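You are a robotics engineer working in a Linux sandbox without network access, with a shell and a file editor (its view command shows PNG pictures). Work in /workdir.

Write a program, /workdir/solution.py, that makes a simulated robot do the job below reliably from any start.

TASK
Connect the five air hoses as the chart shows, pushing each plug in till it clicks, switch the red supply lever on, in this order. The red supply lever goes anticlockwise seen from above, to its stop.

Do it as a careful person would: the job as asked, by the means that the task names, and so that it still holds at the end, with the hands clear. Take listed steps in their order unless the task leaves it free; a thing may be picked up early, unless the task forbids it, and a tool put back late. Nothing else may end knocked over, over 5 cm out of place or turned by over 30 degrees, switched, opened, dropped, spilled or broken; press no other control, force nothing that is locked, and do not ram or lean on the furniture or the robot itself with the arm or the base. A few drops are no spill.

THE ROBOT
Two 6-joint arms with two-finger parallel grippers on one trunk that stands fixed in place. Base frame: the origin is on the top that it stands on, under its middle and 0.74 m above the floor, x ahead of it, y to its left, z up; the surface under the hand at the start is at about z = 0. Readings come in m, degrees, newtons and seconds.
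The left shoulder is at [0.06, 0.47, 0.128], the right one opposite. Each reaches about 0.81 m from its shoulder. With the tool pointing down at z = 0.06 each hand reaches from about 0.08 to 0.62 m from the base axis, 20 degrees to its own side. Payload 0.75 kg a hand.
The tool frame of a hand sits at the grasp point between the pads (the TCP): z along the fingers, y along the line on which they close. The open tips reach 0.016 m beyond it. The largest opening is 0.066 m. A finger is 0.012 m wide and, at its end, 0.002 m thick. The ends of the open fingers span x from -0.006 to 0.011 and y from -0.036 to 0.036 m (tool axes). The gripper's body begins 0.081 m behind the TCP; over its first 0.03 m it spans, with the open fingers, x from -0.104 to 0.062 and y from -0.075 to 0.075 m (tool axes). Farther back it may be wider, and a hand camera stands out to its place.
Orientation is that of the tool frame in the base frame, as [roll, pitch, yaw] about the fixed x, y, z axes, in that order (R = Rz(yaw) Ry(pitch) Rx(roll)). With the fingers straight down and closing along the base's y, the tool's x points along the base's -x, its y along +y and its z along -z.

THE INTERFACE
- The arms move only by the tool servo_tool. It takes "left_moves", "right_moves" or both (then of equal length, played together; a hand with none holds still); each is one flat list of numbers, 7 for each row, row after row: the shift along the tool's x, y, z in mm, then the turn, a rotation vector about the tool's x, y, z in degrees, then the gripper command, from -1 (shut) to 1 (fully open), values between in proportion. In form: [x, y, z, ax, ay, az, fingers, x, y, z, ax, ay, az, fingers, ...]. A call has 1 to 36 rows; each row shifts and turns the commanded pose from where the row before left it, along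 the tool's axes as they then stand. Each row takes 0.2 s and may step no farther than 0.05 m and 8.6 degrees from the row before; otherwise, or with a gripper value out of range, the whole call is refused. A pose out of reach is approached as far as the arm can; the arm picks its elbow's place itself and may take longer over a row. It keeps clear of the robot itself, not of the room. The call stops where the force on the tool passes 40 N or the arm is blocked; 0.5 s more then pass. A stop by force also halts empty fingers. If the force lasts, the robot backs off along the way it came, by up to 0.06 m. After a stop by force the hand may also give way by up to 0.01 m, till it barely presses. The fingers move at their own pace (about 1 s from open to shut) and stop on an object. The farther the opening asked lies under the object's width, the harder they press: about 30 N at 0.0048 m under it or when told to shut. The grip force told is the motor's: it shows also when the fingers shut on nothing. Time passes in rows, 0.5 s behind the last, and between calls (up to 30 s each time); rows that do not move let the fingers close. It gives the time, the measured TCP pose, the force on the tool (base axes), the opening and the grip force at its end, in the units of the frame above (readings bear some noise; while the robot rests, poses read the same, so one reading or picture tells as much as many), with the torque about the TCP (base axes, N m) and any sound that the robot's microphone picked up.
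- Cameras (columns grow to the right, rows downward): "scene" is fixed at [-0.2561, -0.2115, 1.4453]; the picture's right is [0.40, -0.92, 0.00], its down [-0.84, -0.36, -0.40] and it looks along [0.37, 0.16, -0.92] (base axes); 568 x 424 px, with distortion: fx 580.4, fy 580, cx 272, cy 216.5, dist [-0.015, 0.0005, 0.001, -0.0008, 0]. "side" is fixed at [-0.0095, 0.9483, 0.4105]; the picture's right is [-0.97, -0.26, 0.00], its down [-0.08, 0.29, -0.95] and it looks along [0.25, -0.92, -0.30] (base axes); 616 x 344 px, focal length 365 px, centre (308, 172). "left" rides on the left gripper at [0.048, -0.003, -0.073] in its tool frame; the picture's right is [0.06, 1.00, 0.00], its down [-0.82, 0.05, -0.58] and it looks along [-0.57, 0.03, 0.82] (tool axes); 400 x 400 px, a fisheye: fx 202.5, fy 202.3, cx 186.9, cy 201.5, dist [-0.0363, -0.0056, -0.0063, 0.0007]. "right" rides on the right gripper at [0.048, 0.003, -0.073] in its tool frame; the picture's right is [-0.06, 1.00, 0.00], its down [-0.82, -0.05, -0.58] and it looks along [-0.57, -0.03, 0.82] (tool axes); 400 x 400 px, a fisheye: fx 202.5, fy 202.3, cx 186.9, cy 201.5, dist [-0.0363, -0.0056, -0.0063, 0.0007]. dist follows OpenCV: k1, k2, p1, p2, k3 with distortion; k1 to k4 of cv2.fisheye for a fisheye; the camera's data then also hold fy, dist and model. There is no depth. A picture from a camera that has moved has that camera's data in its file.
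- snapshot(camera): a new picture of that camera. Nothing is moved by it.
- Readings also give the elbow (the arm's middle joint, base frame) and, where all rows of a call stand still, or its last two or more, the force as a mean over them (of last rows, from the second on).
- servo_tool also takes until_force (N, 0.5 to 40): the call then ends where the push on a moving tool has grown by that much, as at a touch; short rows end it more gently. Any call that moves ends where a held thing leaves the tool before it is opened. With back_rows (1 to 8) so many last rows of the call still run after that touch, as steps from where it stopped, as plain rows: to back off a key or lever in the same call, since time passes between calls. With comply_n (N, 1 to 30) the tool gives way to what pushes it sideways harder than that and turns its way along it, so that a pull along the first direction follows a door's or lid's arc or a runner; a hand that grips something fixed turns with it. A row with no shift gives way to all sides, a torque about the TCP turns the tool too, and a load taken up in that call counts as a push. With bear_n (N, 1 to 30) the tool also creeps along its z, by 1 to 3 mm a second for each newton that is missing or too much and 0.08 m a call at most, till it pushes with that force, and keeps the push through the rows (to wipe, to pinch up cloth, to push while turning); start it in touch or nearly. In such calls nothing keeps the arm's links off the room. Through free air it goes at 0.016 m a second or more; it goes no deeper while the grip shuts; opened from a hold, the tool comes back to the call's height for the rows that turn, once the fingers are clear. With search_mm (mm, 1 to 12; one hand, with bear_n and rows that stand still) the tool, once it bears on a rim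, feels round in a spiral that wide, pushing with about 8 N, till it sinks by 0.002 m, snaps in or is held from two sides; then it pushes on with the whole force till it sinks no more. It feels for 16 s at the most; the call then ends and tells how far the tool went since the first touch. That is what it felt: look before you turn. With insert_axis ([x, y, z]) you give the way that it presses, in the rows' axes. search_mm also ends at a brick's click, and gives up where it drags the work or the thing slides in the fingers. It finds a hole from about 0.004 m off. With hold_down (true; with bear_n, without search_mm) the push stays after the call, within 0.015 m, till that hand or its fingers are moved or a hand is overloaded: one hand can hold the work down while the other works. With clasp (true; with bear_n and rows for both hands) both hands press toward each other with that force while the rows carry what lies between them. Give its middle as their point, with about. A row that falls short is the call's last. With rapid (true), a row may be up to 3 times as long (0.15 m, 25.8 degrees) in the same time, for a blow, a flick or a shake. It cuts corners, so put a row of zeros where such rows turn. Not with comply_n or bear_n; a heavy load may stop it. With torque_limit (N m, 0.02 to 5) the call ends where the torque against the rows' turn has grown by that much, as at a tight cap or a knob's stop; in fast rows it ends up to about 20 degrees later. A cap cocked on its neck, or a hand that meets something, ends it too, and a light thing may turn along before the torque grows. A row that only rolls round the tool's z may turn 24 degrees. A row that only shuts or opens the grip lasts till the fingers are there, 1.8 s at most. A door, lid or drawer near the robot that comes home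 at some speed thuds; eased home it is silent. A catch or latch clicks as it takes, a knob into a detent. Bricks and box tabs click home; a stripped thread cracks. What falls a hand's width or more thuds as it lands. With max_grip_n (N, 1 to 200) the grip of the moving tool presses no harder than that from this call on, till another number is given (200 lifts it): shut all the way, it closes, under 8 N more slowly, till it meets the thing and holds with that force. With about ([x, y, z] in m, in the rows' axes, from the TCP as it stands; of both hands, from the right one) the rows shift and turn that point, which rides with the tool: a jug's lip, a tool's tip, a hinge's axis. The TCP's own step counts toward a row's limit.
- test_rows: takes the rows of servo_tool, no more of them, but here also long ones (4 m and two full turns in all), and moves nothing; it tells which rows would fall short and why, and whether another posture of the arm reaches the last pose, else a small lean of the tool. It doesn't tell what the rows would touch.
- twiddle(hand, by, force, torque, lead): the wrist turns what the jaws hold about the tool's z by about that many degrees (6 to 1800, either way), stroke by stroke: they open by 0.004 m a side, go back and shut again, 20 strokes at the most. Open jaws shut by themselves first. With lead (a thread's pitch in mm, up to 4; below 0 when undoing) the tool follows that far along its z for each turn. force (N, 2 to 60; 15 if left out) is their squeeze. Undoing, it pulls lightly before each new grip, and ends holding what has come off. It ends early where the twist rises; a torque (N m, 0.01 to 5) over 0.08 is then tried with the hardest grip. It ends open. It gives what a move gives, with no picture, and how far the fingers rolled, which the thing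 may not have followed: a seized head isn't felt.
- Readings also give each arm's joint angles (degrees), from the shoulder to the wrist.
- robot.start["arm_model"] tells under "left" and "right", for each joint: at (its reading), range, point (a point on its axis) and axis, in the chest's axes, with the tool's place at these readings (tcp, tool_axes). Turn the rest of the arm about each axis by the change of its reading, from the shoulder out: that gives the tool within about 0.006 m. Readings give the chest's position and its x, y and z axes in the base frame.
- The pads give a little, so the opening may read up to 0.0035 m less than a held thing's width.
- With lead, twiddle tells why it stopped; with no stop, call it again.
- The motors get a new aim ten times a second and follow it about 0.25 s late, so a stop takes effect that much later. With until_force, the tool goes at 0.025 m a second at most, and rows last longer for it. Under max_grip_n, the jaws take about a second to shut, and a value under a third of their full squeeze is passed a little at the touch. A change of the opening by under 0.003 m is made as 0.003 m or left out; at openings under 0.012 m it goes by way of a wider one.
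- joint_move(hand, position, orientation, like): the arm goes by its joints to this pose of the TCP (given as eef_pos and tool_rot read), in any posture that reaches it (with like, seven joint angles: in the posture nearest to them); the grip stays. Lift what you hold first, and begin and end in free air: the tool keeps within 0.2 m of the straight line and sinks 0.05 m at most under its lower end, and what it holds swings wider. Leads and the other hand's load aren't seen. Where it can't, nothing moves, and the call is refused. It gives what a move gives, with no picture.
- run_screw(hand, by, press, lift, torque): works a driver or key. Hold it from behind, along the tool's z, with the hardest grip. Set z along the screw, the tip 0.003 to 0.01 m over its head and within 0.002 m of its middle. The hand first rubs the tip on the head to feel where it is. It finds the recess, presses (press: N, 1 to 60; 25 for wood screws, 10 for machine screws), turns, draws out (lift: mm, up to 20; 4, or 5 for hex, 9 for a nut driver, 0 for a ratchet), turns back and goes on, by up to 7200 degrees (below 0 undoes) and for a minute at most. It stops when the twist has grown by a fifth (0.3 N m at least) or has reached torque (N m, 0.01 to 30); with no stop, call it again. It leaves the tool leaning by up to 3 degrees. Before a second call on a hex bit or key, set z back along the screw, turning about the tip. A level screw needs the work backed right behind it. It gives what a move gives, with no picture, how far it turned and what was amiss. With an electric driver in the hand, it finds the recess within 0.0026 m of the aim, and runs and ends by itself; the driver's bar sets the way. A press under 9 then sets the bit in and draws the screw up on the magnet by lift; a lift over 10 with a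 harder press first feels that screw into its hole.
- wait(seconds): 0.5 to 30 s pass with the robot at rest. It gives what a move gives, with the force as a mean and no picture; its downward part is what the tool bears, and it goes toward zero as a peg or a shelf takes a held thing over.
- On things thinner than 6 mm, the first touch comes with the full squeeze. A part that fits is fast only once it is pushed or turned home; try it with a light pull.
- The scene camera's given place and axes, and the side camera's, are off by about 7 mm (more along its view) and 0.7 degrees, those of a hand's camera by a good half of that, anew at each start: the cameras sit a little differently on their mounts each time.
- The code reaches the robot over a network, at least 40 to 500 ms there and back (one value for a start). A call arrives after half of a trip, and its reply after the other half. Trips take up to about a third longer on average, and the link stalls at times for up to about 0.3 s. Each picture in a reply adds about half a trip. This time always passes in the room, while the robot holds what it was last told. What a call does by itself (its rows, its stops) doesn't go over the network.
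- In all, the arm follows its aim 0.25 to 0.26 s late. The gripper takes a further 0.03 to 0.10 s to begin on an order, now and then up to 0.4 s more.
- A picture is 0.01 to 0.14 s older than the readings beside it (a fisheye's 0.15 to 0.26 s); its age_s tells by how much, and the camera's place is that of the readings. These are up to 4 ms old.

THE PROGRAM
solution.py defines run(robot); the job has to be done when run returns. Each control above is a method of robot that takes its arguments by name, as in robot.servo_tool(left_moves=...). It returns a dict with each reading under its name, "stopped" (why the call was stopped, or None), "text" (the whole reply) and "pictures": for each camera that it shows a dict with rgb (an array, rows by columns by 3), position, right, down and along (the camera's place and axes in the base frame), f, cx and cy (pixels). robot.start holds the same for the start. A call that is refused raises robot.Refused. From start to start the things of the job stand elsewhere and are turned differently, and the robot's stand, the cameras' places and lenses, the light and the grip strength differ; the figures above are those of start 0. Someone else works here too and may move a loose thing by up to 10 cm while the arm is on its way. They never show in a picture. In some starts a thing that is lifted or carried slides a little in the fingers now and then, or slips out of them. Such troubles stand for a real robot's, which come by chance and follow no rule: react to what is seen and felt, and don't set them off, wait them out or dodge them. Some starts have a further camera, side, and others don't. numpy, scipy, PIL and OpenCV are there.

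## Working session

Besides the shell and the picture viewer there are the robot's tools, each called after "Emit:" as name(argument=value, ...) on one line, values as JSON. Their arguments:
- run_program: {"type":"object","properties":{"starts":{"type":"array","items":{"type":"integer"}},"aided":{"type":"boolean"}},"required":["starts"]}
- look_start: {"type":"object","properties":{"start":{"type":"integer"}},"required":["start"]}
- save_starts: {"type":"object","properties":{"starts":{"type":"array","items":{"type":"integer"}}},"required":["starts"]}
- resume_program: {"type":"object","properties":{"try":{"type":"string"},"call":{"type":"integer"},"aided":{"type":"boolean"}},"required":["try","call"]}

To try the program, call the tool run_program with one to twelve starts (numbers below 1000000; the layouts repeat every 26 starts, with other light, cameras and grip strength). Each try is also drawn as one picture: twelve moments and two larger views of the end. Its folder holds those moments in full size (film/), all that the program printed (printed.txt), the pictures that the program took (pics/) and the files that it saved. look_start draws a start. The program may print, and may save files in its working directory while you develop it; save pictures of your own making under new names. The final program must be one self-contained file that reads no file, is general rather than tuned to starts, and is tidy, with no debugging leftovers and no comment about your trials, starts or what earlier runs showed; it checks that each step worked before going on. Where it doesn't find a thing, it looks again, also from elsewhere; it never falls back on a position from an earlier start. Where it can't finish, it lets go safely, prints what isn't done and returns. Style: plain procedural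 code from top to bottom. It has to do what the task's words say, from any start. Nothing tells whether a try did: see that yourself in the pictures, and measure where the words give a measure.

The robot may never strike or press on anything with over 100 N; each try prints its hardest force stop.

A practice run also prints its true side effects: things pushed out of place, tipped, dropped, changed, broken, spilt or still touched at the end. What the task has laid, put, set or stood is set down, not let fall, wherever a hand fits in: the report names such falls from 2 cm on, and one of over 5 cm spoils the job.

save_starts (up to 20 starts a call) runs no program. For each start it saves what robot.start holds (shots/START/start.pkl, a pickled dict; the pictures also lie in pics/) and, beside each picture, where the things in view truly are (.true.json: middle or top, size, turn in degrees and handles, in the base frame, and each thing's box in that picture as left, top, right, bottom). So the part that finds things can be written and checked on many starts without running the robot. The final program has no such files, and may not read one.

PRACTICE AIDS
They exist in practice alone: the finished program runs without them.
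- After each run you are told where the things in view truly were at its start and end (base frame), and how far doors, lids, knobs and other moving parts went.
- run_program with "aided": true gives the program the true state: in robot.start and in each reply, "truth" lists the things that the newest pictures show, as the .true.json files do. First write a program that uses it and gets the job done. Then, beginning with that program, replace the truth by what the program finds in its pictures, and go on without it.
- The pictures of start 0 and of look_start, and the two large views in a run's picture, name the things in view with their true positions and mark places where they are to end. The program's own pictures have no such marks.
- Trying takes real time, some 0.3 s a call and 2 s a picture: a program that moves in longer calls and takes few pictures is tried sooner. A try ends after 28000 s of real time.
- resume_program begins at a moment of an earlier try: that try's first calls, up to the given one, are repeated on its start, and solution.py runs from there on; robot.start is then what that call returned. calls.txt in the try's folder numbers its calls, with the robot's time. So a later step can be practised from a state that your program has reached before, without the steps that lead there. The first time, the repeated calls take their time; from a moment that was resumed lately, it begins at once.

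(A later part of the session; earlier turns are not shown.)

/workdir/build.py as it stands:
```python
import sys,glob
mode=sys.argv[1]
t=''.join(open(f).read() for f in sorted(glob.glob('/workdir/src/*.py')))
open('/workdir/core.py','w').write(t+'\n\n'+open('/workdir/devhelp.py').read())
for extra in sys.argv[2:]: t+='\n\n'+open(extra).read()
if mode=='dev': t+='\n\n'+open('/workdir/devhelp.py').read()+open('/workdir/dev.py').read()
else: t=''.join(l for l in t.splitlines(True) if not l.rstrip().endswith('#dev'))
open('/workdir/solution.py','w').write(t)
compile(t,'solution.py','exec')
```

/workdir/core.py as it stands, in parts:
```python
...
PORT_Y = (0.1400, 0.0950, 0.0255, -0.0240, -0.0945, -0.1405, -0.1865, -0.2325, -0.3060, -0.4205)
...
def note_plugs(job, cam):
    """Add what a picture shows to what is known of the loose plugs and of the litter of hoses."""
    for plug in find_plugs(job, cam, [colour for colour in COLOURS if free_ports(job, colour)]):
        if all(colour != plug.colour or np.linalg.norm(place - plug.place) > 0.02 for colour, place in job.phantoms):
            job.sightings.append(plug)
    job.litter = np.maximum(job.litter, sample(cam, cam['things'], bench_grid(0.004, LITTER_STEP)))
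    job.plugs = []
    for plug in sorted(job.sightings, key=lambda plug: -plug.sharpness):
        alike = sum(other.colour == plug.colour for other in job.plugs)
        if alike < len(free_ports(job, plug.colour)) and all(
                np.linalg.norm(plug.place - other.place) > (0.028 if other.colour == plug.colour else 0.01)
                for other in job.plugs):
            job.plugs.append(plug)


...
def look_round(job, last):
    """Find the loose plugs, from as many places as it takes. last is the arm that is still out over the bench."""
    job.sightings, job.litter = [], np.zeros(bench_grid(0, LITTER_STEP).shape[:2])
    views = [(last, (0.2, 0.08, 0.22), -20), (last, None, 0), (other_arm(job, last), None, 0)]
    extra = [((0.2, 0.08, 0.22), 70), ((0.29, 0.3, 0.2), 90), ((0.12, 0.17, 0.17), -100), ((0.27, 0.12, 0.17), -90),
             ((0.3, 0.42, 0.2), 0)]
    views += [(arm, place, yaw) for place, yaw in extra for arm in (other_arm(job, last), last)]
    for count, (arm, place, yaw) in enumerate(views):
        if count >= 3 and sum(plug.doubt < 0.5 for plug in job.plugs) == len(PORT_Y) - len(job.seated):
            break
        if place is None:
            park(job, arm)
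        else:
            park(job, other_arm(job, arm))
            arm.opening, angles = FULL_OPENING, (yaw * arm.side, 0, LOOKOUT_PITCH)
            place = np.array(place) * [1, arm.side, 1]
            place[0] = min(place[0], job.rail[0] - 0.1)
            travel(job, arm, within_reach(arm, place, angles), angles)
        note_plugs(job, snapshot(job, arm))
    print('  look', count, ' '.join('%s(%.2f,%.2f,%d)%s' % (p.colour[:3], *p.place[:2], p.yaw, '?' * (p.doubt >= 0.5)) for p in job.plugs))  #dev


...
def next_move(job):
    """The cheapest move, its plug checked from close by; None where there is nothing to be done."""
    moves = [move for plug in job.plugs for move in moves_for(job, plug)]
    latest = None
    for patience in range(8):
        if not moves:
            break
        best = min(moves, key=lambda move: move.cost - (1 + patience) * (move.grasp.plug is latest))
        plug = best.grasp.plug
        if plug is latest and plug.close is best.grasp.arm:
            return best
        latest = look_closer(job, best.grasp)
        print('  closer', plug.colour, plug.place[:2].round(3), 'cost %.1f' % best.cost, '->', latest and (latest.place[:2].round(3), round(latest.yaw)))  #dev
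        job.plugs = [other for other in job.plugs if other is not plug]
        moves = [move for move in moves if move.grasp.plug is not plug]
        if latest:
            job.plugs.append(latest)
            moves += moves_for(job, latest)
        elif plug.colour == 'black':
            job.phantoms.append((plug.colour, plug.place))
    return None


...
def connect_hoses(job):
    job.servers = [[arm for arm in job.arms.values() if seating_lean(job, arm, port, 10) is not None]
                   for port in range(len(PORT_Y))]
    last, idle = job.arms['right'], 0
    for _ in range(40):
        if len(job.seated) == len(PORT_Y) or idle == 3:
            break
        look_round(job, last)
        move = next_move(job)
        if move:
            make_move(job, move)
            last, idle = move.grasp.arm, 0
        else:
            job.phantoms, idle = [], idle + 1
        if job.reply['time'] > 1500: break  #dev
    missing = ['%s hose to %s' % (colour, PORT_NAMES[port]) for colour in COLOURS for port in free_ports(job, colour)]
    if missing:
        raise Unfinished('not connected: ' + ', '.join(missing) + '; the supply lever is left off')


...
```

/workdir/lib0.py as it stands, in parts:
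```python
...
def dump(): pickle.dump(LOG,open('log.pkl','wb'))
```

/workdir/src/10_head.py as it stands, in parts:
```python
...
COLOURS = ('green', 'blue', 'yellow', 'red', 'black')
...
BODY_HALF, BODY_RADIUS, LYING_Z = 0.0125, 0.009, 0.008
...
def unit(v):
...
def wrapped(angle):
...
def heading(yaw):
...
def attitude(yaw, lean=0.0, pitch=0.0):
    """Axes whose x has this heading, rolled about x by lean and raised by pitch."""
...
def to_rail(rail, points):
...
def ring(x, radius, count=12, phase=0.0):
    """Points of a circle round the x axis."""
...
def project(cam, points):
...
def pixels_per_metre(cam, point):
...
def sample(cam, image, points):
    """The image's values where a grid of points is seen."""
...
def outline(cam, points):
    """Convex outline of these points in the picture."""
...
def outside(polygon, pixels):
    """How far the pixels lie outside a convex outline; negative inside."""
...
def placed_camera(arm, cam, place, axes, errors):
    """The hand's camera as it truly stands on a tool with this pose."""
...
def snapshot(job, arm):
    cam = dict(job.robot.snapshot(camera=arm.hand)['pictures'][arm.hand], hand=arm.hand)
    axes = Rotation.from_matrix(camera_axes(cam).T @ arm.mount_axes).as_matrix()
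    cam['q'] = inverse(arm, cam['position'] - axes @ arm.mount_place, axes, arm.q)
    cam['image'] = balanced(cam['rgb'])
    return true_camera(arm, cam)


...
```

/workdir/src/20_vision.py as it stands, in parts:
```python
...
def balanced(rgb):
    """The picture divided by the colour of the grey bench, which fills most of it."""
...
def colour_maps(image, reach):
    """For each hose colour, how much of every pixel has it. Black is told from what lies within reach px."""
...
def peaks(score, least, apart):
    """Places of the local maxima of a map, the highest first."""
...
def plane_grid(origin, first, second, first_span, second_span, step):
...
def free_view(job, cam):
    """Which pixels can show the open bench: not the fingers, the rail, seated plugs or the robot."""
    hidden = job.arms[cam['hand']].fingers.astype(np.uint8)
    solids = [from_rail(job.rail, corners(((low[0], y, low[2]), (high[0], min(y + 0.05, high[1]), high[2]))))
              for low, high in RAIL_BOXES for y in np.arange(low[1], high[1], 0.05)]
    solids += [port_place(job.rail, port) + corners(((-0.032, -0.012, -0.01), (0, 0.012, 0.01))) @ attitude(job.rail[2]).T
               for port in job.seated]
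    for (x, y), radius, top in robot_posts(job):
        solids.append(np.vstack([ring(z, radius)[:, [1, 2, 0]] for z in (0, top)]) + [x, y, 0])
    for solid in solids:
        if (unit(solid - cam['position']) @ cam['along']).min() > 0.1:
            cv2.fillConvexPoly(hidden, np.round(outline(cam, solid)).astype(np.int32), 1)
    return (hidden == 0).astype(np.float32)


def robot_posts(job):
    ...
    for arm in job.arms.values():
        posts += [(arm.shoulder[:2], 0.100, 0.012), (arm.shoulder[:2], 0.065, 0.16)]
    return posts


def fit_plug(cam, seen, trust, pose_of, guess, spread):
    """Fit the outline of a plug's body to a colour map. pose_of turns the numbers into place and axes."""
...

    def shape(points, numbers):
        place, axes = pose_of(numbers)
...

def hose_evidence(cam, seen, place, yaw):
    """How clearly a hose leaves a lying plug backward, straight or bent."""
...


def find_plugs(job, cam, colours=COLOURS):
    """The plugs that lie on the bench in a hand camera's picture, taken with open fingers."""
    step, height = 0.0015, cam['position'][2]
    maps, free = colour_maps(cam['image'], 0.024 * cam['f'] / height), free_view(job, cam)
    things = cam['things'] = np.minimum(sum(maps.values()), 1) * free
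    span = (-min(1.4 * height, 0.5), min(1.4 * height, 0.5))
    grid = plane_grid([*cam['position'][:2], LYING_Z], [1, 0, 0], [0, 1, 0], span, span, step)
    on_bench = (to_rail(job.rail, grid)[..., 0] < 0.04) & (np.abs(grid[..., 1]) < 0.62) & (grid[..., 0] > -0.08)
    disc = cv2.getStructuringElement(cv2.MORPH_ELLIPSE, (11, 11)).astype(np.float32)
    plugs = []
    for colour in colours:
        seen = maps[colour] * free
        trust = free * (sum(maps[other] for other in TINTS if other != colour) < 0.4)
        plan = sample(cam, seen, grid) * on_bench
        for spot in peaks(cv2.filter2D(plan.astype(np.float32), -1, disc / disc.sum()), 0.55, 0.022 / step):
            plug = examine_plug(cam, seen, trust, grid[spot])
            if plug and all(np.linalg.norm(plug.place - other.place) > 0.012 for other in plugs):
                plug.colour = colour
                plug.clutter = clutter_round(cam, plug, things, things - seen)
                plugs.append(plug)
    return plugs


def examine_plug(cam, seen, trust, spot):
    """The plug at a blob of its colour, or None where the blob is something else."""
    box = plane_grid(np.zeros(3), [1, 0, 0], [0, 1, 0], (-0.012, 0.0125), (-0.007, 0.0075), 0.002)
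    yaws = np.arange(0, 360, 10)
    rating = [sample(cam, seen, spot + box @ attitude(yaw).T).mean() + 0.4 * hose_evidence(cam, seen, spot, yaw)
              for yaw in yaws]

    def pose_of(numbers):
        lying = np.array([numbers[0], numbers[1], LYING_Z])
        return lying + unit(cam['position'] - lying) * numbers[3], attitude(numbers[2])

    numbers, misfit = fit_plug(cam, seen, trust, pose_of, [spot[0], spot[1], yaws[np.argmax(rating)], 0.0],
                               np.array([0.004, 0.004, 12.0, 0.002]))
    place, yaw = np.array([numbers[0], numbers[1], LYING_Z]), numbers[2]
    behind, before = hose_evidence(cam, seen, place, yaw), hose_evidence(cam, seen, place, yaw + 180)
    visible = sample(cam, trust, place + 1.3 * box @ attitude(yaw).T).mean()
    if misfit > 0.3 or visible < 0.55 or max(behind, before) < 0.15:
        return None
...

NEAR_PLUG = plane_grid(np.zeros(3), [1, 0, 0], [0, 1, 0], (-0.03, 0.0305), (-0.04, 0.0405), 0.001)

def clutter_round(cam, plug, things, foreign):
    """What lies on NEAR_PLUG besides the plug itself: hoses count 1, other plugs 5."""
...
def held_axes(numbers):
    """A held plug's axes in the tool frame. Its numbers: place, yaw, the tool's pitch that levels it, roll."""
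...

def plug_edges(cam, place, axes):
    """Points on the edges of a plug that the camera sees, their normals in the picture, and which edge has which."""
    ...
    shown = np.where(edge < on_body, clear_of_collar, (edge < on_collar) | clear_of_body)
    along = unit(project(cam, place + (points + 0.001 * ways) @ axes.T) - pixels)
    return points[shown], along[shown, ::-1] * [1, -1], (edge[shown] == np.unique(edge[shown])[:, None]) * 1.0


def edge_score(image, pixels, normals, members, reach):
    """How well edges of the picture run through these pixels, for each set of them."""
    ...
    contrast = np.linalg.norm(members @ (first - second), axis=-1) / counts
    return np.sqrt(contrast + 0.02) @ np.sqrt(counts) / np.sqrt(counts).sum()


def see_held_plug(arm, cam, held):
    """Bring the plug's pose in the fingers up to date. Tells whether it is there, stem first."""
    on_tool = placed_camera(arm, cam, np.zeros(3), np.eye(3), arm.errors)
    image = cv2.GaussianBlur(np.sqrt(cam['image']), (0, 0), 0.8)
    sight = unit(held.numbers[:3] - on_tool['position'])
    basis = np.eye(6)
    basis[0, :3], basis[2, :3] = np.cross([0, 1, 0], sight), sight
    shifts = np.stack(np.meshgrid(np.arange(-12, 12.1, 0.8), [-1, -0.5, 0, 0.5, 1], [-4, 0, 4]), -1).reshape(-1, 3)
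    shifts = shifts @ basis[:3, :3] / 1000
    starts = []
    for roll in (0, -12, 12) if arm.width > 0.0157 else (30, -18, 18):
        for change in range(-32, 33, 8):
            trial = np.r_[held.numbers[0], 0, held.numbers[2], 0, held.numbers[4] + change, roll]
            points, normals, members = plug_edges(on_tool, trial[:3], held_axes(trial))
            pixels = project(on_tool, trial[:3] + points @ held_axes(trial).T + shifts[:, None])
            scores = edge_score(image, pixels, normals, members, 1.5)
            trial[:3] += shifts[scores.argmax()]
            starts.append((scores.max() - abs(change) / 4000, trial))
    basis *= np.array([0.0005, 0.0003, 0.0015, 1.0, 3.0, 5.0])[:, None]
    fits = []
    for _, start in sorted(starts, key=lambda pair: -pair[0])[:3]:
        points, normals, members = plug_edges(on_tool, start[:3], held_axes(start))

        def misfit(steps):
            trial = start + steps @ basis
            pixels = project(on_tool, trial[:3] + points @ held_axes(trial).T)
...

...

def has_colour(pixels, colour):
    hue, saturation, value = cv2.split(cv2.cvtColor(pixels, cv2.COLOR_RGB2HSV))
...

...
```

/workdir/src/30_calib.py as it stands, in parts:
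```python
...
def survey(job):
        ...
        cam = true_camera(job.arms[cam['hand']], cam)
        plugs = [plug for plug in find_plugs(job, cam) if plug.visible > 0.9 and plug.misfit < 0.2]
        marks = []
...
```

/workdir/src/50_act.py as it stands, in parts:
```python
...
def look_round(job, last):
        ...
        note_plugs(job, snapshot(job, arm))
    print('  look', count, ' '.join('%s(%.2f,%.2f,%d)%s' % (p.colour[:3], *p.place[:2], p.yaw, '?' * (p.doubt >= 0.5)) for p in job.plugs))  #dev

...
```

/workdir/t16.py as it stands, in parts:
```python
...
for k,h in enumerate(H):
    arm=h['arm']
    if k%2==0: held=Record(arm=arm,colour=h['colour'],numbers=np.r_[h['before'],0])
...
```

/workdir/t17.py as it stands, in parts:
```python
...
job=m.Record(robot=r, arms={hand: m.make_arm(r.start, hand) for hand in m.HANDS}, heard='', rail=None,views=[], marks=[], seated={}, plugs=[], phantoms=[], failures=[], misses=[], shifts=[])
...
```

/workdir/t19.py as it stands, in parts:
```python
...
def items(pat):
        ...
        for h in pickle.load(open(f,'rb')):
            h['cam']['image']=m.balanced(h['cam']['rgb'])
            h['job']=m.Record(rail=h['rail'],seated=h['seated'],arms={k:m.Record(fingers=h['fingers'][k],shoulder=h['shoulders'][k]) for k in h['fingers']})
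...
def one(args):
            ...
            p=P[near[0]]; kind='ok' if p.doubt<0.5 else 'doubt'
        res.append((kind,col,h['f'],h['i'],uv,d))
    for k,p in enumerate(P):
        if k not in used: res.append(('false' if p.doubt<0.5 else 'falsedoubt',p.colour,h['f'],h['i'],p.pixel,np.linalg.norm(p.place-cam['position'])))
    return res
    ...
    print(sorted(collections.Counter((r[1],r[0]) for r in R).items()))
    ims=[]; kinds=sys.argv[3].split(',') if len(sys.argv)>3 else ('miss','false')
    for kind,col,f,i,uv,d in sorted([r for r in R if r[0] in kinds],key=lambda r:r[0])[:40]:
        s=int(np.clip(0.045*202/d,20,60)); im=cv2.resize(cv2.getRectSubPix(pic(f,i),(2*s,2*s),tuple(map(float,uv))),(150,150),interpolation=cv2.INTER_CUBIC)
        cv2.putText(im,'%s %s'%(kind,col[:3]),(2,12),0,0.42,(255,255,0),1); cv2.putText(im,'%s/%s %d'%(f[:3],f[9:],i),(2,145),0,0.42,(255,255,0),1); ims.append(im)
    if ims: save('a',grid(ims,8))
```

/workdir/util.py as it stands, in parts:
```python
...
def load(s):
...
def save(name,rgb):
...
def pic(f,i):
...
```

View /workdir/v/a.png

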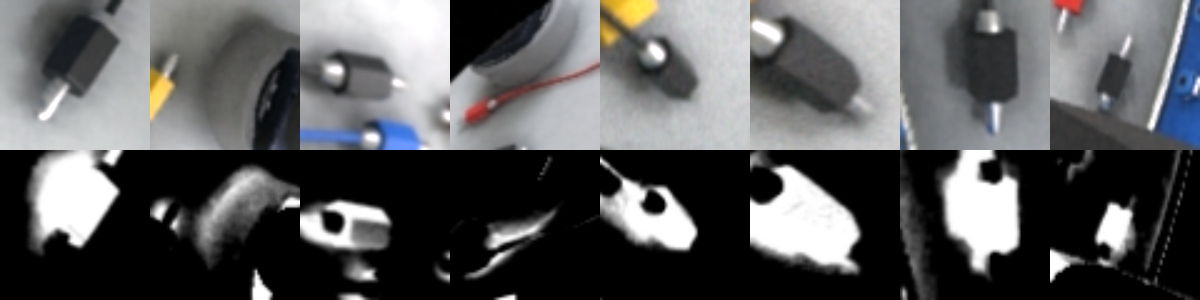

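```bash
cd /workdir && cp src/20_vision.py src_old/20_vision_sil.py && python3 - <<'EOF'
p='/workdir/src/20_vision.py'; t=open(p).read()
head=t[:t.index('def fit_plug')]
edges=t[t.index('def plug_edges'):t.index('def see_held_plug')]
hose=t[t.index('def hose_evidence'):t.index('def find_plugs')]
clutter=t[t.index('NEAR_PLUG ='):t.index('def plug_edges')]
tail=t[t.index('def has_colour'):]
edges=edges.replace("""    along = unit(project(cam, place + (points + 0.001""","""    if 'free' in cam:
        shown &= sample(cam, cam['free'], place + points[None] @ axes.T)[0] > 0.5
    along = unit(project(cam, place + (points + 0.001""")
edges=edges.replace("return np.sqrt(contrast + 0.02) @ np.sqrt(counts) / np.sqrt(counts).sum()","return np.sqrt(contrast + 0.02) @ np.sqrt(counts) / np.sqrt(counts).sum()")
fit='''def fit_plug(cam, pose_of, trials, shifts, steps, penalty):
    """Fit a plug's edges to a picture: (score, numbers). The first three numbers are the plug's place.

    Every trial is tried at all shifts; the best few are then refined by multiples of steps.
    """
    def edges_at(numbers):
        points, normals, members = plug_edges(cam, *pose_of(numbers))

        def score(trial, moved, reach):
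            place, axes = pose_of(trial)
            pixels = project(cam, place + points @ axes.T + moved[:, None])
            return edge_score(cam['soft'], pixels, normals, members, reach) - penalty(trial)

        return score if len(points) > 20 else lambda trial, moved, reach: np.zeros(len(moved))

    starts, fits = [], []
    for trial in trials:
        scores = edges_at(trial)(trial, shifts, 1.5)
        starts.append((scores.max(), np.r_[trial[:3] + shifts[scores.argmax()], trial[3:]]))
    for _, start in sorted(starts, key=lambda pair: -pair[0])[:3]:
        score, count = edges_at(start), len(steps)
        result = minimize(lambda by: -score(start + by @ steps, np.zeros((1, 3)), 1.0)[0], np.zeros(count),
                          method='Nelder-Mead', options=dict(initial_simplex=np.vstack([np.zeros(count), np.eye(count)]),
                                                             xatol=0.1, fatol=2e-4, maxfev=70 * count))
        fits.append((-result.fun, start + result.x @ steps))
    return max(fits, key=lambda pair: pair[0])


'''
find='''def find_plugs(job, cam, colours=COLOURS):
    """The plugs that lie on the bench in a hand camera's picture, taken with open fingers."""
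    step, height = 0.0015, cam['position'][2]
    maps = colour_maps(cam['image'], 0.024 * cam['f'] / height)
    free = cam['free'] = free_view(job, cam)
    things = cam['things'] = np.minimum(sum(maps.values()), 1) * free
    span = (-min(1.4 * height, 0.5), min(1.4 * height, 0.5))
    grid = plane_grid([*cam['position'][:2], LYING_Z], [1, 0, 0], [0, 1, 0], span, span, step)
    on_bench = (to_rail(job.rail, grid)[..., 0] < 0.04) & (np.abs(grid[..., 1]) < 0.62) & (grid[..., 0] > -0.12)
    disc = cv2.getStructuringElement(cv2.MORPH_ELLIPSE, (11, 11)).astype(np.float32)
    plugs, every = [], sample(cam, things, grid)
    for colour in colours:
        seen = maps[colour] * free
        plan = (sample(cam, seen, grid) * on_bench).astype(np.float32)
        plan = np.maximum(plan, np.minimum(cv2.dilate(plan, disc[2:-2, 2:-2]), 0.5 * every))
        for spot in peaks(cv2.filter2D(plan, -1, disc / disc.sum()), 0.55, 0.02 / step):
            plug = examine_plug(cam, seen, colour, grid[spot])
            if plug and all(np.linalg.norm(plug.place - other.place) > 0.012 for other in plugs):
                plug.clutter = clutter_round(cam, plug, things, things - seen)
                plugs.append(plug)
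    return plugs


def examine_plug(cam, seen, colour, spot):
    """The plug at a blob of its colour, or None where the blob is something else."""
    box = plane_grid(np.zeros(3), [1, 0, 0], [0, 1, 0], (-0.011, 0.0115), (-0.007, 0.0075), 0.002)
    yaws = sorted(range(0, 360, 10), key=lambda yaw: -sample(cam, seen, spot + box @ attitude(yaw).T).mean()
                  - 0.3 * hose_evidence(cam, seen, spot, yaw))
    shifts = plane_grid(np.zeros(3), [1, 0, 0], [0, 1, 0], (-0.0078, 0.008), (-0.0078, 0.008), 0.0013).reshape(-1, 3)
    score, numbers = fit_plug(cam, lambda n: (n[:3], attitude(n[3])), [np.r_[spot, yaw] for yaw in yaws[:10]],
                              shifts, np.diag([0.0007, 0.0007, 0, 4.0])[[0, 1, 3]], lambda n: 0)
    place, yaw = numbers[:3], numbers[3]
    behind, before = hose_evidence(cam, seen, place, yaw), hose_evidence(cam, seen, place, yaw + 180)
    body = place + box @ attitude(yaw).T
    visible, filled = sample(cam, cam['free'], place + 1.3 * box @ attitude(yaw).T).mean(), sample(cam, seen, body).mean()
    if score < 0.2 or visible < 0.55 or filled < 0.3 or max(behind, before) < 0.15:
        return None
    return Record(colour=colour, place=place, yaw=wrapped(yaw + (180 if before > behind + 0.2 else 0)), close=None,
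                  score=score, filled=filled, behind=behind, before=before,  #dev
                  doubt=max(0.3 - abs(behind - before), 0) * 2.5 + max(0.8 - visible, 0) * 2,
                  visible=visible, pixel=project(cam, place), sharpness=pixels_per_metre(cam, place) * score * visible ** 2)


'''
held='''def see_held_plug(arm, cam, held):
    """Bring the plug's pose in the fingers up to date. Tells whether it is there, stem first."""
    on_tool, last = placed_camera(arm, cam, np.zeros(3), np.eye(3), arm.errors), held.numbers
    sight = unit(last[:3] - on_tool['position'])
    ways = np.eye(6)
    ways[0, :3], ways[2, :3] = np.cross([0, 1, 0], sight), sight
    shifts = np.array(list(product(np.arange(-12, 12.1, 0.8), (-1, -0.5, 0, 0.5, 1), (-4, 0, 4)))) @ ways[:3, :3] / 1000
    trials = [np.r_[last[0], 0, last[2], 0, last[4] + change, roll] for change in range(-32, 33, 8)
              for roll in ((0, -12, 12) if arm.width > 0.0157 else (30, -18, 18))]
    score, numbers = fit_plug(on_tool, lambda n: (n[:3], held_axes(n)), trials, shifts,
                              np.diag([0.0005, 0.0003, 0.0015, 1.0, 3.0, 5.0]) @ ways,
                              lambda n: np.hypot(n[4] - last[4], 4) / 7000)
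    place, axes = numbers[:3], held_axes(np.r_[numbers[:5], 0])
    body = plane_grid(np.zeros(3), [1, 0, 0], [0, 1, 0], (-0.002, 0.008), (-0.004, 0.0045), 0.002)
    hose = plane_grid(np.zeros(3), [0, 1, 0], [1, 0, 0], (-0.002, 0.0025), (-0.0275, -0.024), 0.001)
    on_body, on_hose = (has_colour(sample(on_tool, cam['image'], place + grid @ axes.T), held.colour).mean()
                        for grid in (body, hose))
    held.note = 'score %.2f body %.2f hose %.2f' % (score, on_body, on_hose)  #dev
    if score < 0.33 or on_body < 0.3 or on_hose < 0.2:
        return False
    held.numbers = numbers
    return True


'''
open(p,'w').write(head+edges+fit+hose+find+clutter+held+tail)
p='/workdir/src/10_head.py'; t=open(p).read()
t=t.replace("    cam['image'] = balanced(cam['rgb'])\n","    cam['image'] = balanced(cam['rgb'])\n    cam['soft'] = cv2.GaussianBlur(np.sqrt(cam['image']), (0, 0), 0.8)\n")
open(p,'w').write(t)
p='/workdir/src/50_act.py'; t=open(p).read()
t=t.replace("'?' * (p.doubt >= 0.5)","'?' * bool(p.doubt >= 0.5)")
open(p,'w').write(t)
p='t19.py'; t=open(p).read()
t=t.replace("h['cam']['image']=m.balanced(h['cam']['rgb'])","h['cam']['image']=m.balanced(h['cam']['rgb']); h['cam']['soft']=cv2.GaussianBlur(np.sqrt(h['cam']['image']),(0,0),0.8)")
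t=t.replace("""        res.append((kind,col,h['f'],h['i'],uv,d))""","""        res.append((kind,col,h['f'],h['i'],uv,d,near and P[near[0]],c))""")
t=t.replace("np.linalg.norm(p.place-cam['position'])))","np.linalg.norm(p.place-cam['position']),p,None))")
t=t.replace("for kind,col,f,i,uv,d in","for kind,col,f,i,uv,d,*_ in").replace("    ims=[]; kinds","    pickle.dump(R,open('R.pkl','wb'))\n    ims=[]; kinds")
open(p,'w').write(t)
EOF
cat > t21.py <<'EOF'
from util import *; import core as m
np.set_printoptions(precision=2,suppress=True,linewidth=200,legacy='1.25')
R=pickle.load(open('R.pkl','rb'))
good=[r for r in R if r[0] in('ok','doubt')]
for r in good: r[6].err=(r[6].place+0.0083*m.heading(r[6].yaw)-r[7])[:2]
for f in {r[2] for r in good}:
    G=[r for r in good if r[2]==f]; A=np.array([[1,0,-r[7][1]] for r in G]+[[0,1,r[7][0]] for r in G]); b=np.array([r[6].err[0] for r in G]+[r[6].err[1] for r in G])
    ok=np.abs(b-np.repeat([np.median(b[:len(G)]),np.median(b[len(G):])],len(G)))<0.005
    e=(b-A@np.linalg.lstsq(A[ok],b[ok],rcond=None)[0]).reshape(2,-1).T
    for r,x in zip(G,e): r[6].e=np.linalg.norm(x)*1000
for col in m.COLOURS:
    G=[r for r in good if r[1]==col]
    print(col,'err',np.percentile([r[6].e for r in G],[50,90,97,100]),'score',np.percentile([r[6].score for r in G],[0,3,10,50]),'filled',np.percentile([r[6].filled for r in G],[0,3,10,50]))
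    F=[r for r in R if r[0].startswith('false') and r[1]==col]
    if F: print('   false',len(F),'score',np.percentile([r[6].score for r in F],[50,80,90,97,100]),[(r[2][2:],r[3],round(r[6].score,2),round(float(r[6].filled),2)) for r in sorted(F,key=lambda r:-r[6].score)[:6]])
print([(r[1],r[2][2:],r[3],round(r[6].e),round(r[6].score,2),round(float(r[6].behind),2),round(float(r[6].before),2)) for r in good if r[6].e>5][:20])
EOF
python3 build.py dev && time python3 t19.py '*' && python3 t21.py
```

```text
[(('black', 'false'), 158), (('black', 'falsedoubt'), 41), (('black', 'miss'), 3), (('black', 'ok'), 109), (('blue', 'false'), 7), (('blue', 'falsedoubt'), 1), (('blue', 'miss'), 4), (('blue', 'ok'), 112), (('green', 'miss'), 4), (('green', 'ok'), 81), (('red', 'false'), 3), (('red', 'miss'), 3), (('red', 'ok'), 110), (('yellow', 'false'), 6), (('yellow', 'ok'), 100)]
green err [1.15 2.61 5.09 5.75] score [0.37 0.37 0.39 0.42] filled [0.54 0.66 0.73 0.95]
blue err [ 1.36  3.45  4.83 14.32] score [0.36 0.38 0.39 0.42] filled [0.36 0.53 0.79 0.94]
   false 8 score [0.4  0.41 0.41 0.41 0.41] [('1_start12', 47, 0.41, 0.5), ('1_start12', 23, 0.41, 0.47), ('0_start0', 254, 0.41, 0.42), ('0_start0', 323, 0.4, 0.4), ('0_start0', 312, 0.4, 0.42), ('0_start0', 334, 0.4, 0.42)]
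yellow err [1.19 2.87 3.65 4.66] score [0.39 0.4  0.43 0.45] filled [0.67 0.74 0.85 0.94]
   false 6 score [0.41 0.42 0.46 0.49 0.51] [('1_start12', 11, 0.51, 0.32), ('0_start0', 290, 0.42, 0.36), ('0_start0', 323, 0.42, 0.4), ('1_start5', 158, 0.4, 0.31), ('0_start5', 430, 0.38, 0.31), ('1_start5', 65, 0.37, 0.35)]
red err [1.13 2.11 3.45 4.03] score [0.41 0.43 0.44 0.47] filled [0.68 0.7  0.73 0.95]
   false 3 score [0.39 0.4  0.4  0.4  0.4 ] [('1_start12', 35, 0.4, 0.32), ('1_start12', 17, 0.39, 0.34), ('1_start12', 15, 0.36, 0.33)]
black err [ 1.45  3.34  4.69 20.17] score [0.41 0.43 0.45 0.49] filled [0.65 0.78 0.87 0.98]
   false 199 score [0.39 0.47 0.57 0.66 0.73] [('1_start5', 43, 0.73, 0.59), ('1_start5', 69, 0.73, 0.57), ('0_start5', 171, 0.73, 0.58), ('0_start5', 135, 0.73, 0.6), ('0_start5', 173, 0.72, 0.62), ('0_start0', 205, 0.69, 0.57)]
[('green', '0_start0', 17, 6, 0.52, 0.39, 0.0), ('black', '0_start0', 35, 20, 0.52, 0.01, 0.17), ('green', '1_start0', 17, 5, 0.52, 0.42, 0.0), ('green', '1_start12', 21, 5, 0.48, 0.61, 0.02), ('green', '1_start3', 17, 5, 0.45, 0.38, 0.0), ('blue', '1_start5', 41, 14, 0.45, 0.24, 0.0), ('blue', '1_start5', 43, 5, 0.46, 0.6, 0.0), ('black', '1_start5', 130, 5, 0.5, 0.99, 0.06), ('blue', '1_start5', 142, 5, 0.43, 0.62, 0.0)]
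real	1m28.633s
user	2m33.843s
sys	0m5.533s
```

```bash
cd /workdir && python3 - <<'EOF'
p='/workdir/src/20_vision.py'; t=open(p).read()
t=t.replace("""    if score < 0.2 or visible < 0.55 or filled < 0.3 or max(behind, before) < 0.15:
        return None
""","""    dark = darker_than_bench(cam, place, yaw) if colour == 'black' else 2.0
    if score < 0.33 or visible < 0.55 or filled < (0.6 if colour == 'black' else 0.45) or max(behind, before) < 0.15 or dark < 1.0:
        return None
""").replace("score=score, filled","dark=dark, score=score, filled")
t=t.replace('''def examine_plug(''','''def darker_than_bench(cam, place, yaw):
    """How many times lighter it is just outside a plug's outline than in it, nearly all round. Shadows fade instead."""
    body = np.vstack([ring(x, BODY_RADIUS, 6) for x in (-BODY_HALF, BODY_HALF)])
    border = outline(cam, place + body @ attitude(yaw).T)
    reach = max(1.5, 0.0015 * pixels_per_metre(cam, place))
    pixels = np.round(border.mean(0)).astype(int) + np.mgrid[-40:41, -40:41].reshape(2, -1).T
    pixels = pixels[((pixels >= 0) & (pixels < cam['free'].shape[::-1])).all(1)]
    gap, value = outside(border, pixels), cam['image'][pixels[:, 1], pixels[:, 0]].max(1)
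    halo = (gap > reach) & (gap < 2 * reach)
    return np.percentile(value[halo], 25) / np.percentile(value[gap < 0], 40)


def examine_plug(''')
open(p,'w').write(t)
EOF
cat >> t21.py <<'EOF'
G=[r for r in good if r[1]=='black']; F=[r for r in R if r[0].startswith('false') and r[1]=='black']
print('dark true',np.sort([r[6].dark for r in G])[:15]); print('dark false',np.sort([r[6].dark for r in F])[::-1][:25])
EOF
python3 build.py dev && python3 t19.py '*' black && python3 - <<'EOF'
exec(open('t21.py').read().replace("for col in m.COLOURS","for col in ['black']"))
EOF
```

```text
[(('black', 'false'), 28), (('black', 'falsedoubt'), 15), (('black', 'miss'), 3), (('black', 'ok'), 109)]
black err [ 1.14  2.79  3.71 20.04] score [0.41 0.43 0.45 0.49] filled [0.65 0.78 0.87 0.98]
   false 43 score [0.44 0.64 0.65 0.66 0.72] [('0_start5', 173, 0.72, 0.62), ('0_start5', 45, 0.66, 0.7), ('0_start0', 301, 0.65, 0.61), ('0_start0', 290, 0.65, 0.61), ('0_start0', 43, 0.65, 0.61), ('0_start0', 312, 0.65, 0.61)]
[('black', '0_start0', 35, 20, 0.52, 0.01, 0.17)]
dark true [1.32 1.33 1.35 1.42 1.46 1.48 1.49 1.5  1.5  1.52 1.53 1.56 1.57 1.57 1.58]
dark false [2.35 1.87 1.8  1.7  1.65 1.63 1.63 1.62 1.58 1.56 1.54 1.48 1.47 1.45 1.44 1.38 1.35 1.31 1.3  1.3  1.28 1.27 1.25 1.24 1.24]/workdir/core.py:582: RuntimeWarning: invalid value encountered in scalar divide
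  return np.percentile(value[halo], 25) / np.percentile(value[gap < 0], 40)
```

```bash
cd /workdir && cat > t22.py <<'EOF'
from util import *; import core as m
R=pickle.load(open('R.pkl','rb'))
F=sorted([r for r in R if r[0].startswith('false') and r[6].dark>1.25],key=lambda r:-r[6].dark)[:16]+[r for r in R if r[0]=='miss'][:8]
ims=[]
for kind,col,f,i,uv,d,p,_ in F:
    s=int(np.clip(0.045*202/d,20,60)); im=cv2.resize(cv2.getRectSubPix(pic(f,i),(2*s,2*s),tuple(map(float,uv))),(130,130),interpolation=cv2.INTER_CUBIC)
    if p: cv2.putText(im,'%.2f,%.2f %.1f'%(*p.place[:2],p.doubt),(2,12),0,0.42,(255,255,0),1)
    cv2.putText(im,'%s/%s %d'%(f[:3],f[9:],i),(2,125),0,0.42,(255,255,0),1); ims.append(im)
save('a',grid(ims,8))
EOF
python3 t22.py
```

```text
(no output)
```

View /workdir/v/a.png

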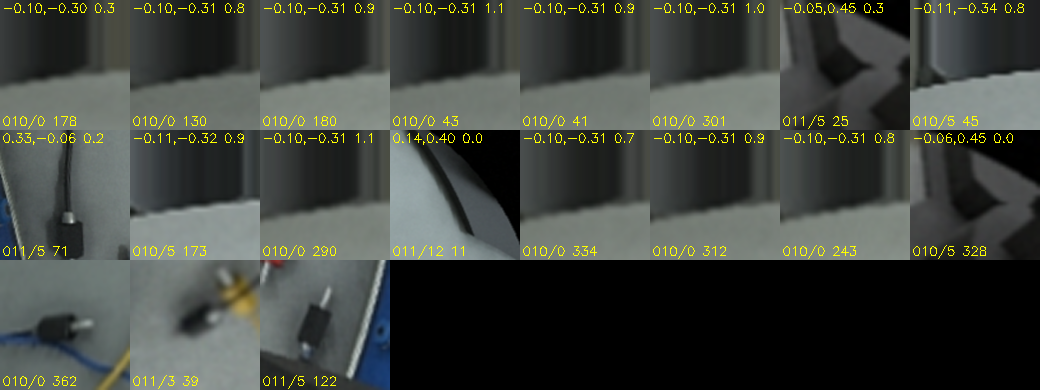

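```bash
cd /workdir && python3 - <<'EOF'
p='/workdir/src/20_vision.py'; t=open(p).read()
a=t.index("    dark = darker_than_bench"); b=t.index("NEAR_PLUG =")
t=t[:a]+'''    if score < 0.33 or visible < 0.6 or filled < 0.45:
        return None
    if colour == 'black' and (filled < 0.7 or darker_than_bench(cam, place, yaw) < 1.28):
        return None
    return Record(colour=colour, place=place, yaw=wrapped(yaw + (180 if before > behind + 0.2 else 0)), close=None,
                  dark=2, score=score, filled=filled, behind=behind, before=before,  #dev
                  doubt=max(0.3 - abs(behind - before), 0) * 2.5 + max(0.85 - visible, 0) * 2 + max(0.6 - filled, 0) * 2,
                  pixel=project(cam, place), sharpness=pixels_per_metre(cam, place) * filled * visible ** 2,
                  plain=visible > 0.95 and filled > 0.8 and behind > before + 0.3)


'''+t[b:]
t=t.replace("(grid[..., 0] > -0.12)","(grid[..., 0] > -0.085)")
t=t.replace("np.percentile(value[gap < 0], 40)","(np.percentile(value[gap < 0], 40) + 0.01)")
t=t.replace("""    hidden = job.arms[cam['hand']].fingers.astype(np.uint8)
""","""    hidden = job.arms[cam['hand']].fingers.astype(np.uint8)
    hidden[:4] = hidden[:, :4] = hidden[:, -4:] = 1
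""")
t=t.replace("posts += [(arm.shoulder[:2], 0.100, 0.012), (arm.shoulder[:2], 0.065, 0.16)]","posts += [(arm.shoulder[:2], 0.100, 0.012), (arm.shoulder[:2], 0.065, 0.16),\n                  (arm.shoulder[:2] - [0.08, 0], 0.065, 0.09)]")
open(p,'w').write(t)
p='/workdir/src/30_calib.py'; t=open(p).read()
t=t.replace("if plug.visible > 0.9 and plug.misfit < 0.2]","if plug.plain]")
open(p,'w').write(t)
EOF
python3 build.py dev && python3 t19.py '*' && python3 t21.py | head -12; python3 t16.py 2>&1 | tail -2
```

```text
[(('black', 'doubt'), 2), (('black', 'false'), 3), (('black', 'miss'), 2), (('black', 'ok'), 108), (('blue', 'doubt'), 3), (('blue', 'false'), 2), (('blue', 'miss'), 3), (('blue', 'ok'), 110), (('green', 'doubt'), 3), (('green', 'miss'), 1), (('green', 'ok'), 81), (('red', 'doubt'), 2), (('red', 'miss'), 1), (('red', 'ok'), 110), (('yellow', 'falsedoubt'), 1), (('yellow', 'ok'), 100)]
green err [1.15 2.57 5.1  5.75] score [0.37 0.37 0.39 0.42] filled [0.54 0.66 0.73 0.95]
blue err [ 1.37  3.47  5.18 17.86] score [0.36 0.38 0.39 0.42] filled [0.45 0.51 0.78 0.94]
   false 2 score [0.41 0.41 0.41 0.41 0.41] [('1_start12', 47, 0.41, 0.5), ('1_start12', 23, 0.41, 0.47)]
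yellow err [1.2  2.92 3.56 4.64] score [0.39 0.4  0.43 0.45] filled [0.67 0.74 0.85 0.94]
   false 1 score [0.47 0.47 0.47 0.47 0.47] [('0_start5', 431, 0.47, 0.52)]
red err [ 1.13  2.18  3.53 14.51] score [0.41 0.43 0.44 0.47] filled [0.58 0.69 0.73 0.95]
black err [ 1.51  3.61  4.96 20.16] score [0.41 0.43 0.45 0.49] filled [0.77 0.83 0.88 0.98]
   false 3 score [0.47 0.48 0.48 0.49 0.49] [('1_start5', 51, 0.49, 0.94), ('0_start0', 41, 0.47, 0.74), ('0_start0', 256, 0.43, 0.76)]
[('green', '0_start0', 17, 6, 0.52, 0.39, 0.0), ('black', '0_start0', 35, 20, 0.52, 0.01, 0.17), ('black', '0_start0', 362, 17, 0.49, 0.0, 0.15), ('red', '0_start5', 39, 15, 0.43, 0.0, 0.0), ('blue', '0_start5', 280, 9, 0.45, 0.12, 0.0), ('blue', '0_start5', 392, 18, 0.4, 0.0, 0.08), ('green', '1_start0', 17, 5, 0.52, 0.42, 0.0), ('green', '1_start12', 21, 5, 0.48, 0.61, 0.02), ('green', '1_start3', 17, 5, 0.45, 0.38, 0.0), ('black', '1_start3', 39, 16, 0.51, 0.0, 0.07), ('blue', '1_start5', 41, 14, 0.45, 0.24, 0.0), ('blue', '1_start5', 43, 5, 0.46, 0.6, 0.0)]
dark true [2 2 2 2 2 2 2 2 2 2 2 2 2 2 2]
dark false [2 2 2]
                      ~~~^^^^^^^^
KeyError: 'soft'
```

View /workdir/v/a.png

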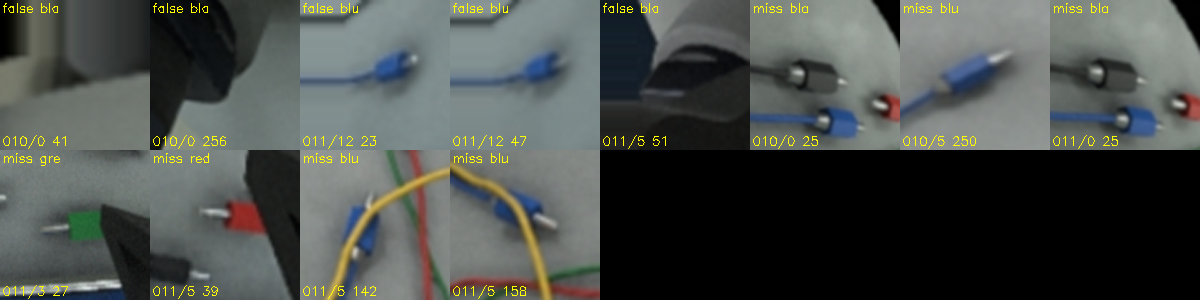

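```bash
cd /workdir && python3 - <<'EOF'
p='/workdir/src/20_vision.py'; t=open(p).read()
t=t.replace("    if score < 0.33 or visible < 0.6 or filled < 0.45:","    covered = sample(cam, cam['things'], body).mean() - filled\n    if score < 0.33 or visible < 0.6 or filled < 0.25 or filled + 0.5 * covered < 0.5:")
open(p,'w').write(t)
p='/workdir/src/50_act.py'; t=open(p).read()
t=t.replace("""        if all(colour != plug.colour or np.linalg.norm(place - plug.place) > 0.02 for colour, place in job.phantoms):
            job.sightings.append(plug)
""","""        for phantom in job.phantoms:
            if phantom.colour == plug.colour and np.linalg.norm(phantom.place - plug.place) < 0.02:
                plug.doubt, plug.sharpness = plug.doubt + 0.5, plug.sharpness / 3
        job.sightings.append(plug)
""").replace("""        elif plug.colour == 'black':
            job.phantoms.append((plug.colour, plug.place))""","""        else:
            job.phantoms.append(plug)""")
t=t.replace("sum(plug.doubt < 0.5 for plug in job.plugs) == len(PORT_Y) - len(job.seated)","sum(plug.doubt < (0.5 if count < 7 else 1) for plug in job.plugs) == len(PORT_Y) - len(job.seated)")
open(p,'w').write(t)
p='/workdir/src/70_main.py'; t=open(p).read()
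t=t.replace("job.phantoms, idle = [], idle + 1","idle += 1")
open(p,'w').write(t)
EOF
python3 build.py dev && sed -i "s/^    arm=h\['arm'\]$/    arm=h['arm']; h['cam']['soft']=cv2.GaussianBlur(np.sqrt(h['cam']['image']),(0,0),0.8)/" t16.py && python3 t16.py | awk '{print $2,$(NF-1),$NF}' | tr '\n' ';'; python3 t17.py 011_start12 | head -30; python3 -m pyflakes core.py 2>/dev/null | head
```

```text
True 0.3 0.35s;True 3.2 0.31s;True 0.5 0.31s;True 0.3 0.33s;True -0.7 0.32s;True -0.8 0.29s;True 0.2 0.32s;True 0.5 0.30s;True 0.8 0.30s;True -0.6 0.31s;True 1.4 0.31s;True -0.1 0.31s;True -0.6 0.29s;True 0.0 0.31s;True 0.5 0.32s;True 0.4 0.31s;True -0.4 0.29s;True -1.0 0.30s;True -1.1 0.29s;True 0.0 0.30s;True -0.2 0.31s;True 0.5 0.31s;True -0.3 0.31s;True 0.7 0.28s;True 0.2 0.31s;True -0.0 0.30s;[['l'], ['l'], ['l'], ['l'], ['l', 'r'], ['l', 'r'], ['l', 'r'], ['l', 'r'], ['r'], ['r']]
blue [ 0.186 -0.131] 91 doubt 0.00 0.2s
     -4.6 right [91.  0. 10.] 0.038 g 0.1 (array([0.117, 0.09 ]), 62, 1.2)
     -4.1 left [-89.   0.  20.] 0.038 g 0.6 (array([0.117, 0.09 ]), 62, 1.2)
yellow [0.165 0.173] -100 doubt 0.00 0.0s
     0.8 left [-100.    0.   10.] 0.038 g 0.2 MAIN 14
green [0.202 0.058] -94 doubt 0.00 0.2s
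     -1.6 right [86.  0. 10.] 0.038 g 0.6 (array([ 0.157, -0.21 ]), -97, 1.1)
     -1.2 left [-94.   0.  10.] 0.038 g 0.6 (array([ 0.157, -0.06 ]), -100, 1.5)
black [0.127 0.002] 91 doubt 0.00 0.2s
     -0.5 left [-89.   0.  10.] 0.038 g 0.7 (array([0.117, 0.09 ]), 91, 2.2)
     -0.0 right [91.  0. 10.] 0.038 g 0.7 (array([0.117, 0.09 ]), 56, 2.7)
red [ 0.07  -0.041] -82 doubt 0.00 0.2s
     -0.4 right [-62. -12. -15.] 0.038 g 5.7 (array([ 0.077, -0.24 ]), -48, 4.0)
     1.8 right [118.  24.  10.] 0.038 g 7.9 (array([ 0.117, -0.24 ]), -44, 4.0)
green [0.236 0.405] 84 doubt 0.00 0.0s
     -5.2 left [84.  0. 10.] 0.038 g 0.6 START 1
black [ 0.126 -0.348] -89 doubt 0.00 0.2s
     5.1 right [-79. -24.  20.] 0.038 g 6.0 (array([ 0.157, -0.27 ]), -49, 1.5)
     5.3 right [ 91.  24. -15.] 0.038 g 6.2 (array([ 0.157, -0.27 ]), -49, 1.5)
blue [ 0.186 -0.48 ] -90 doubt 0.00 0.2s
     7.3 right [90. 12. 10.] 0.026 g 3.6 (array([0.117, 0.09 ]), -218, 8.6)
     13.3 right [-90. -24.  10.] 0.026 g 6.3 (array([ 0.157, -0.06 ]), 77, 11.9)
red [0.012 0.306] 92 doubt 0.00 0.0s
     -1.1 left [72. 12. 10.] 0.038 g 3.9 MAIN 4
yellow [0.236 0.514] 89 doubt 0.00 0.0s
     -5.7 left [89.  0. 10.] 0.038 g 0.1 START 2
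```

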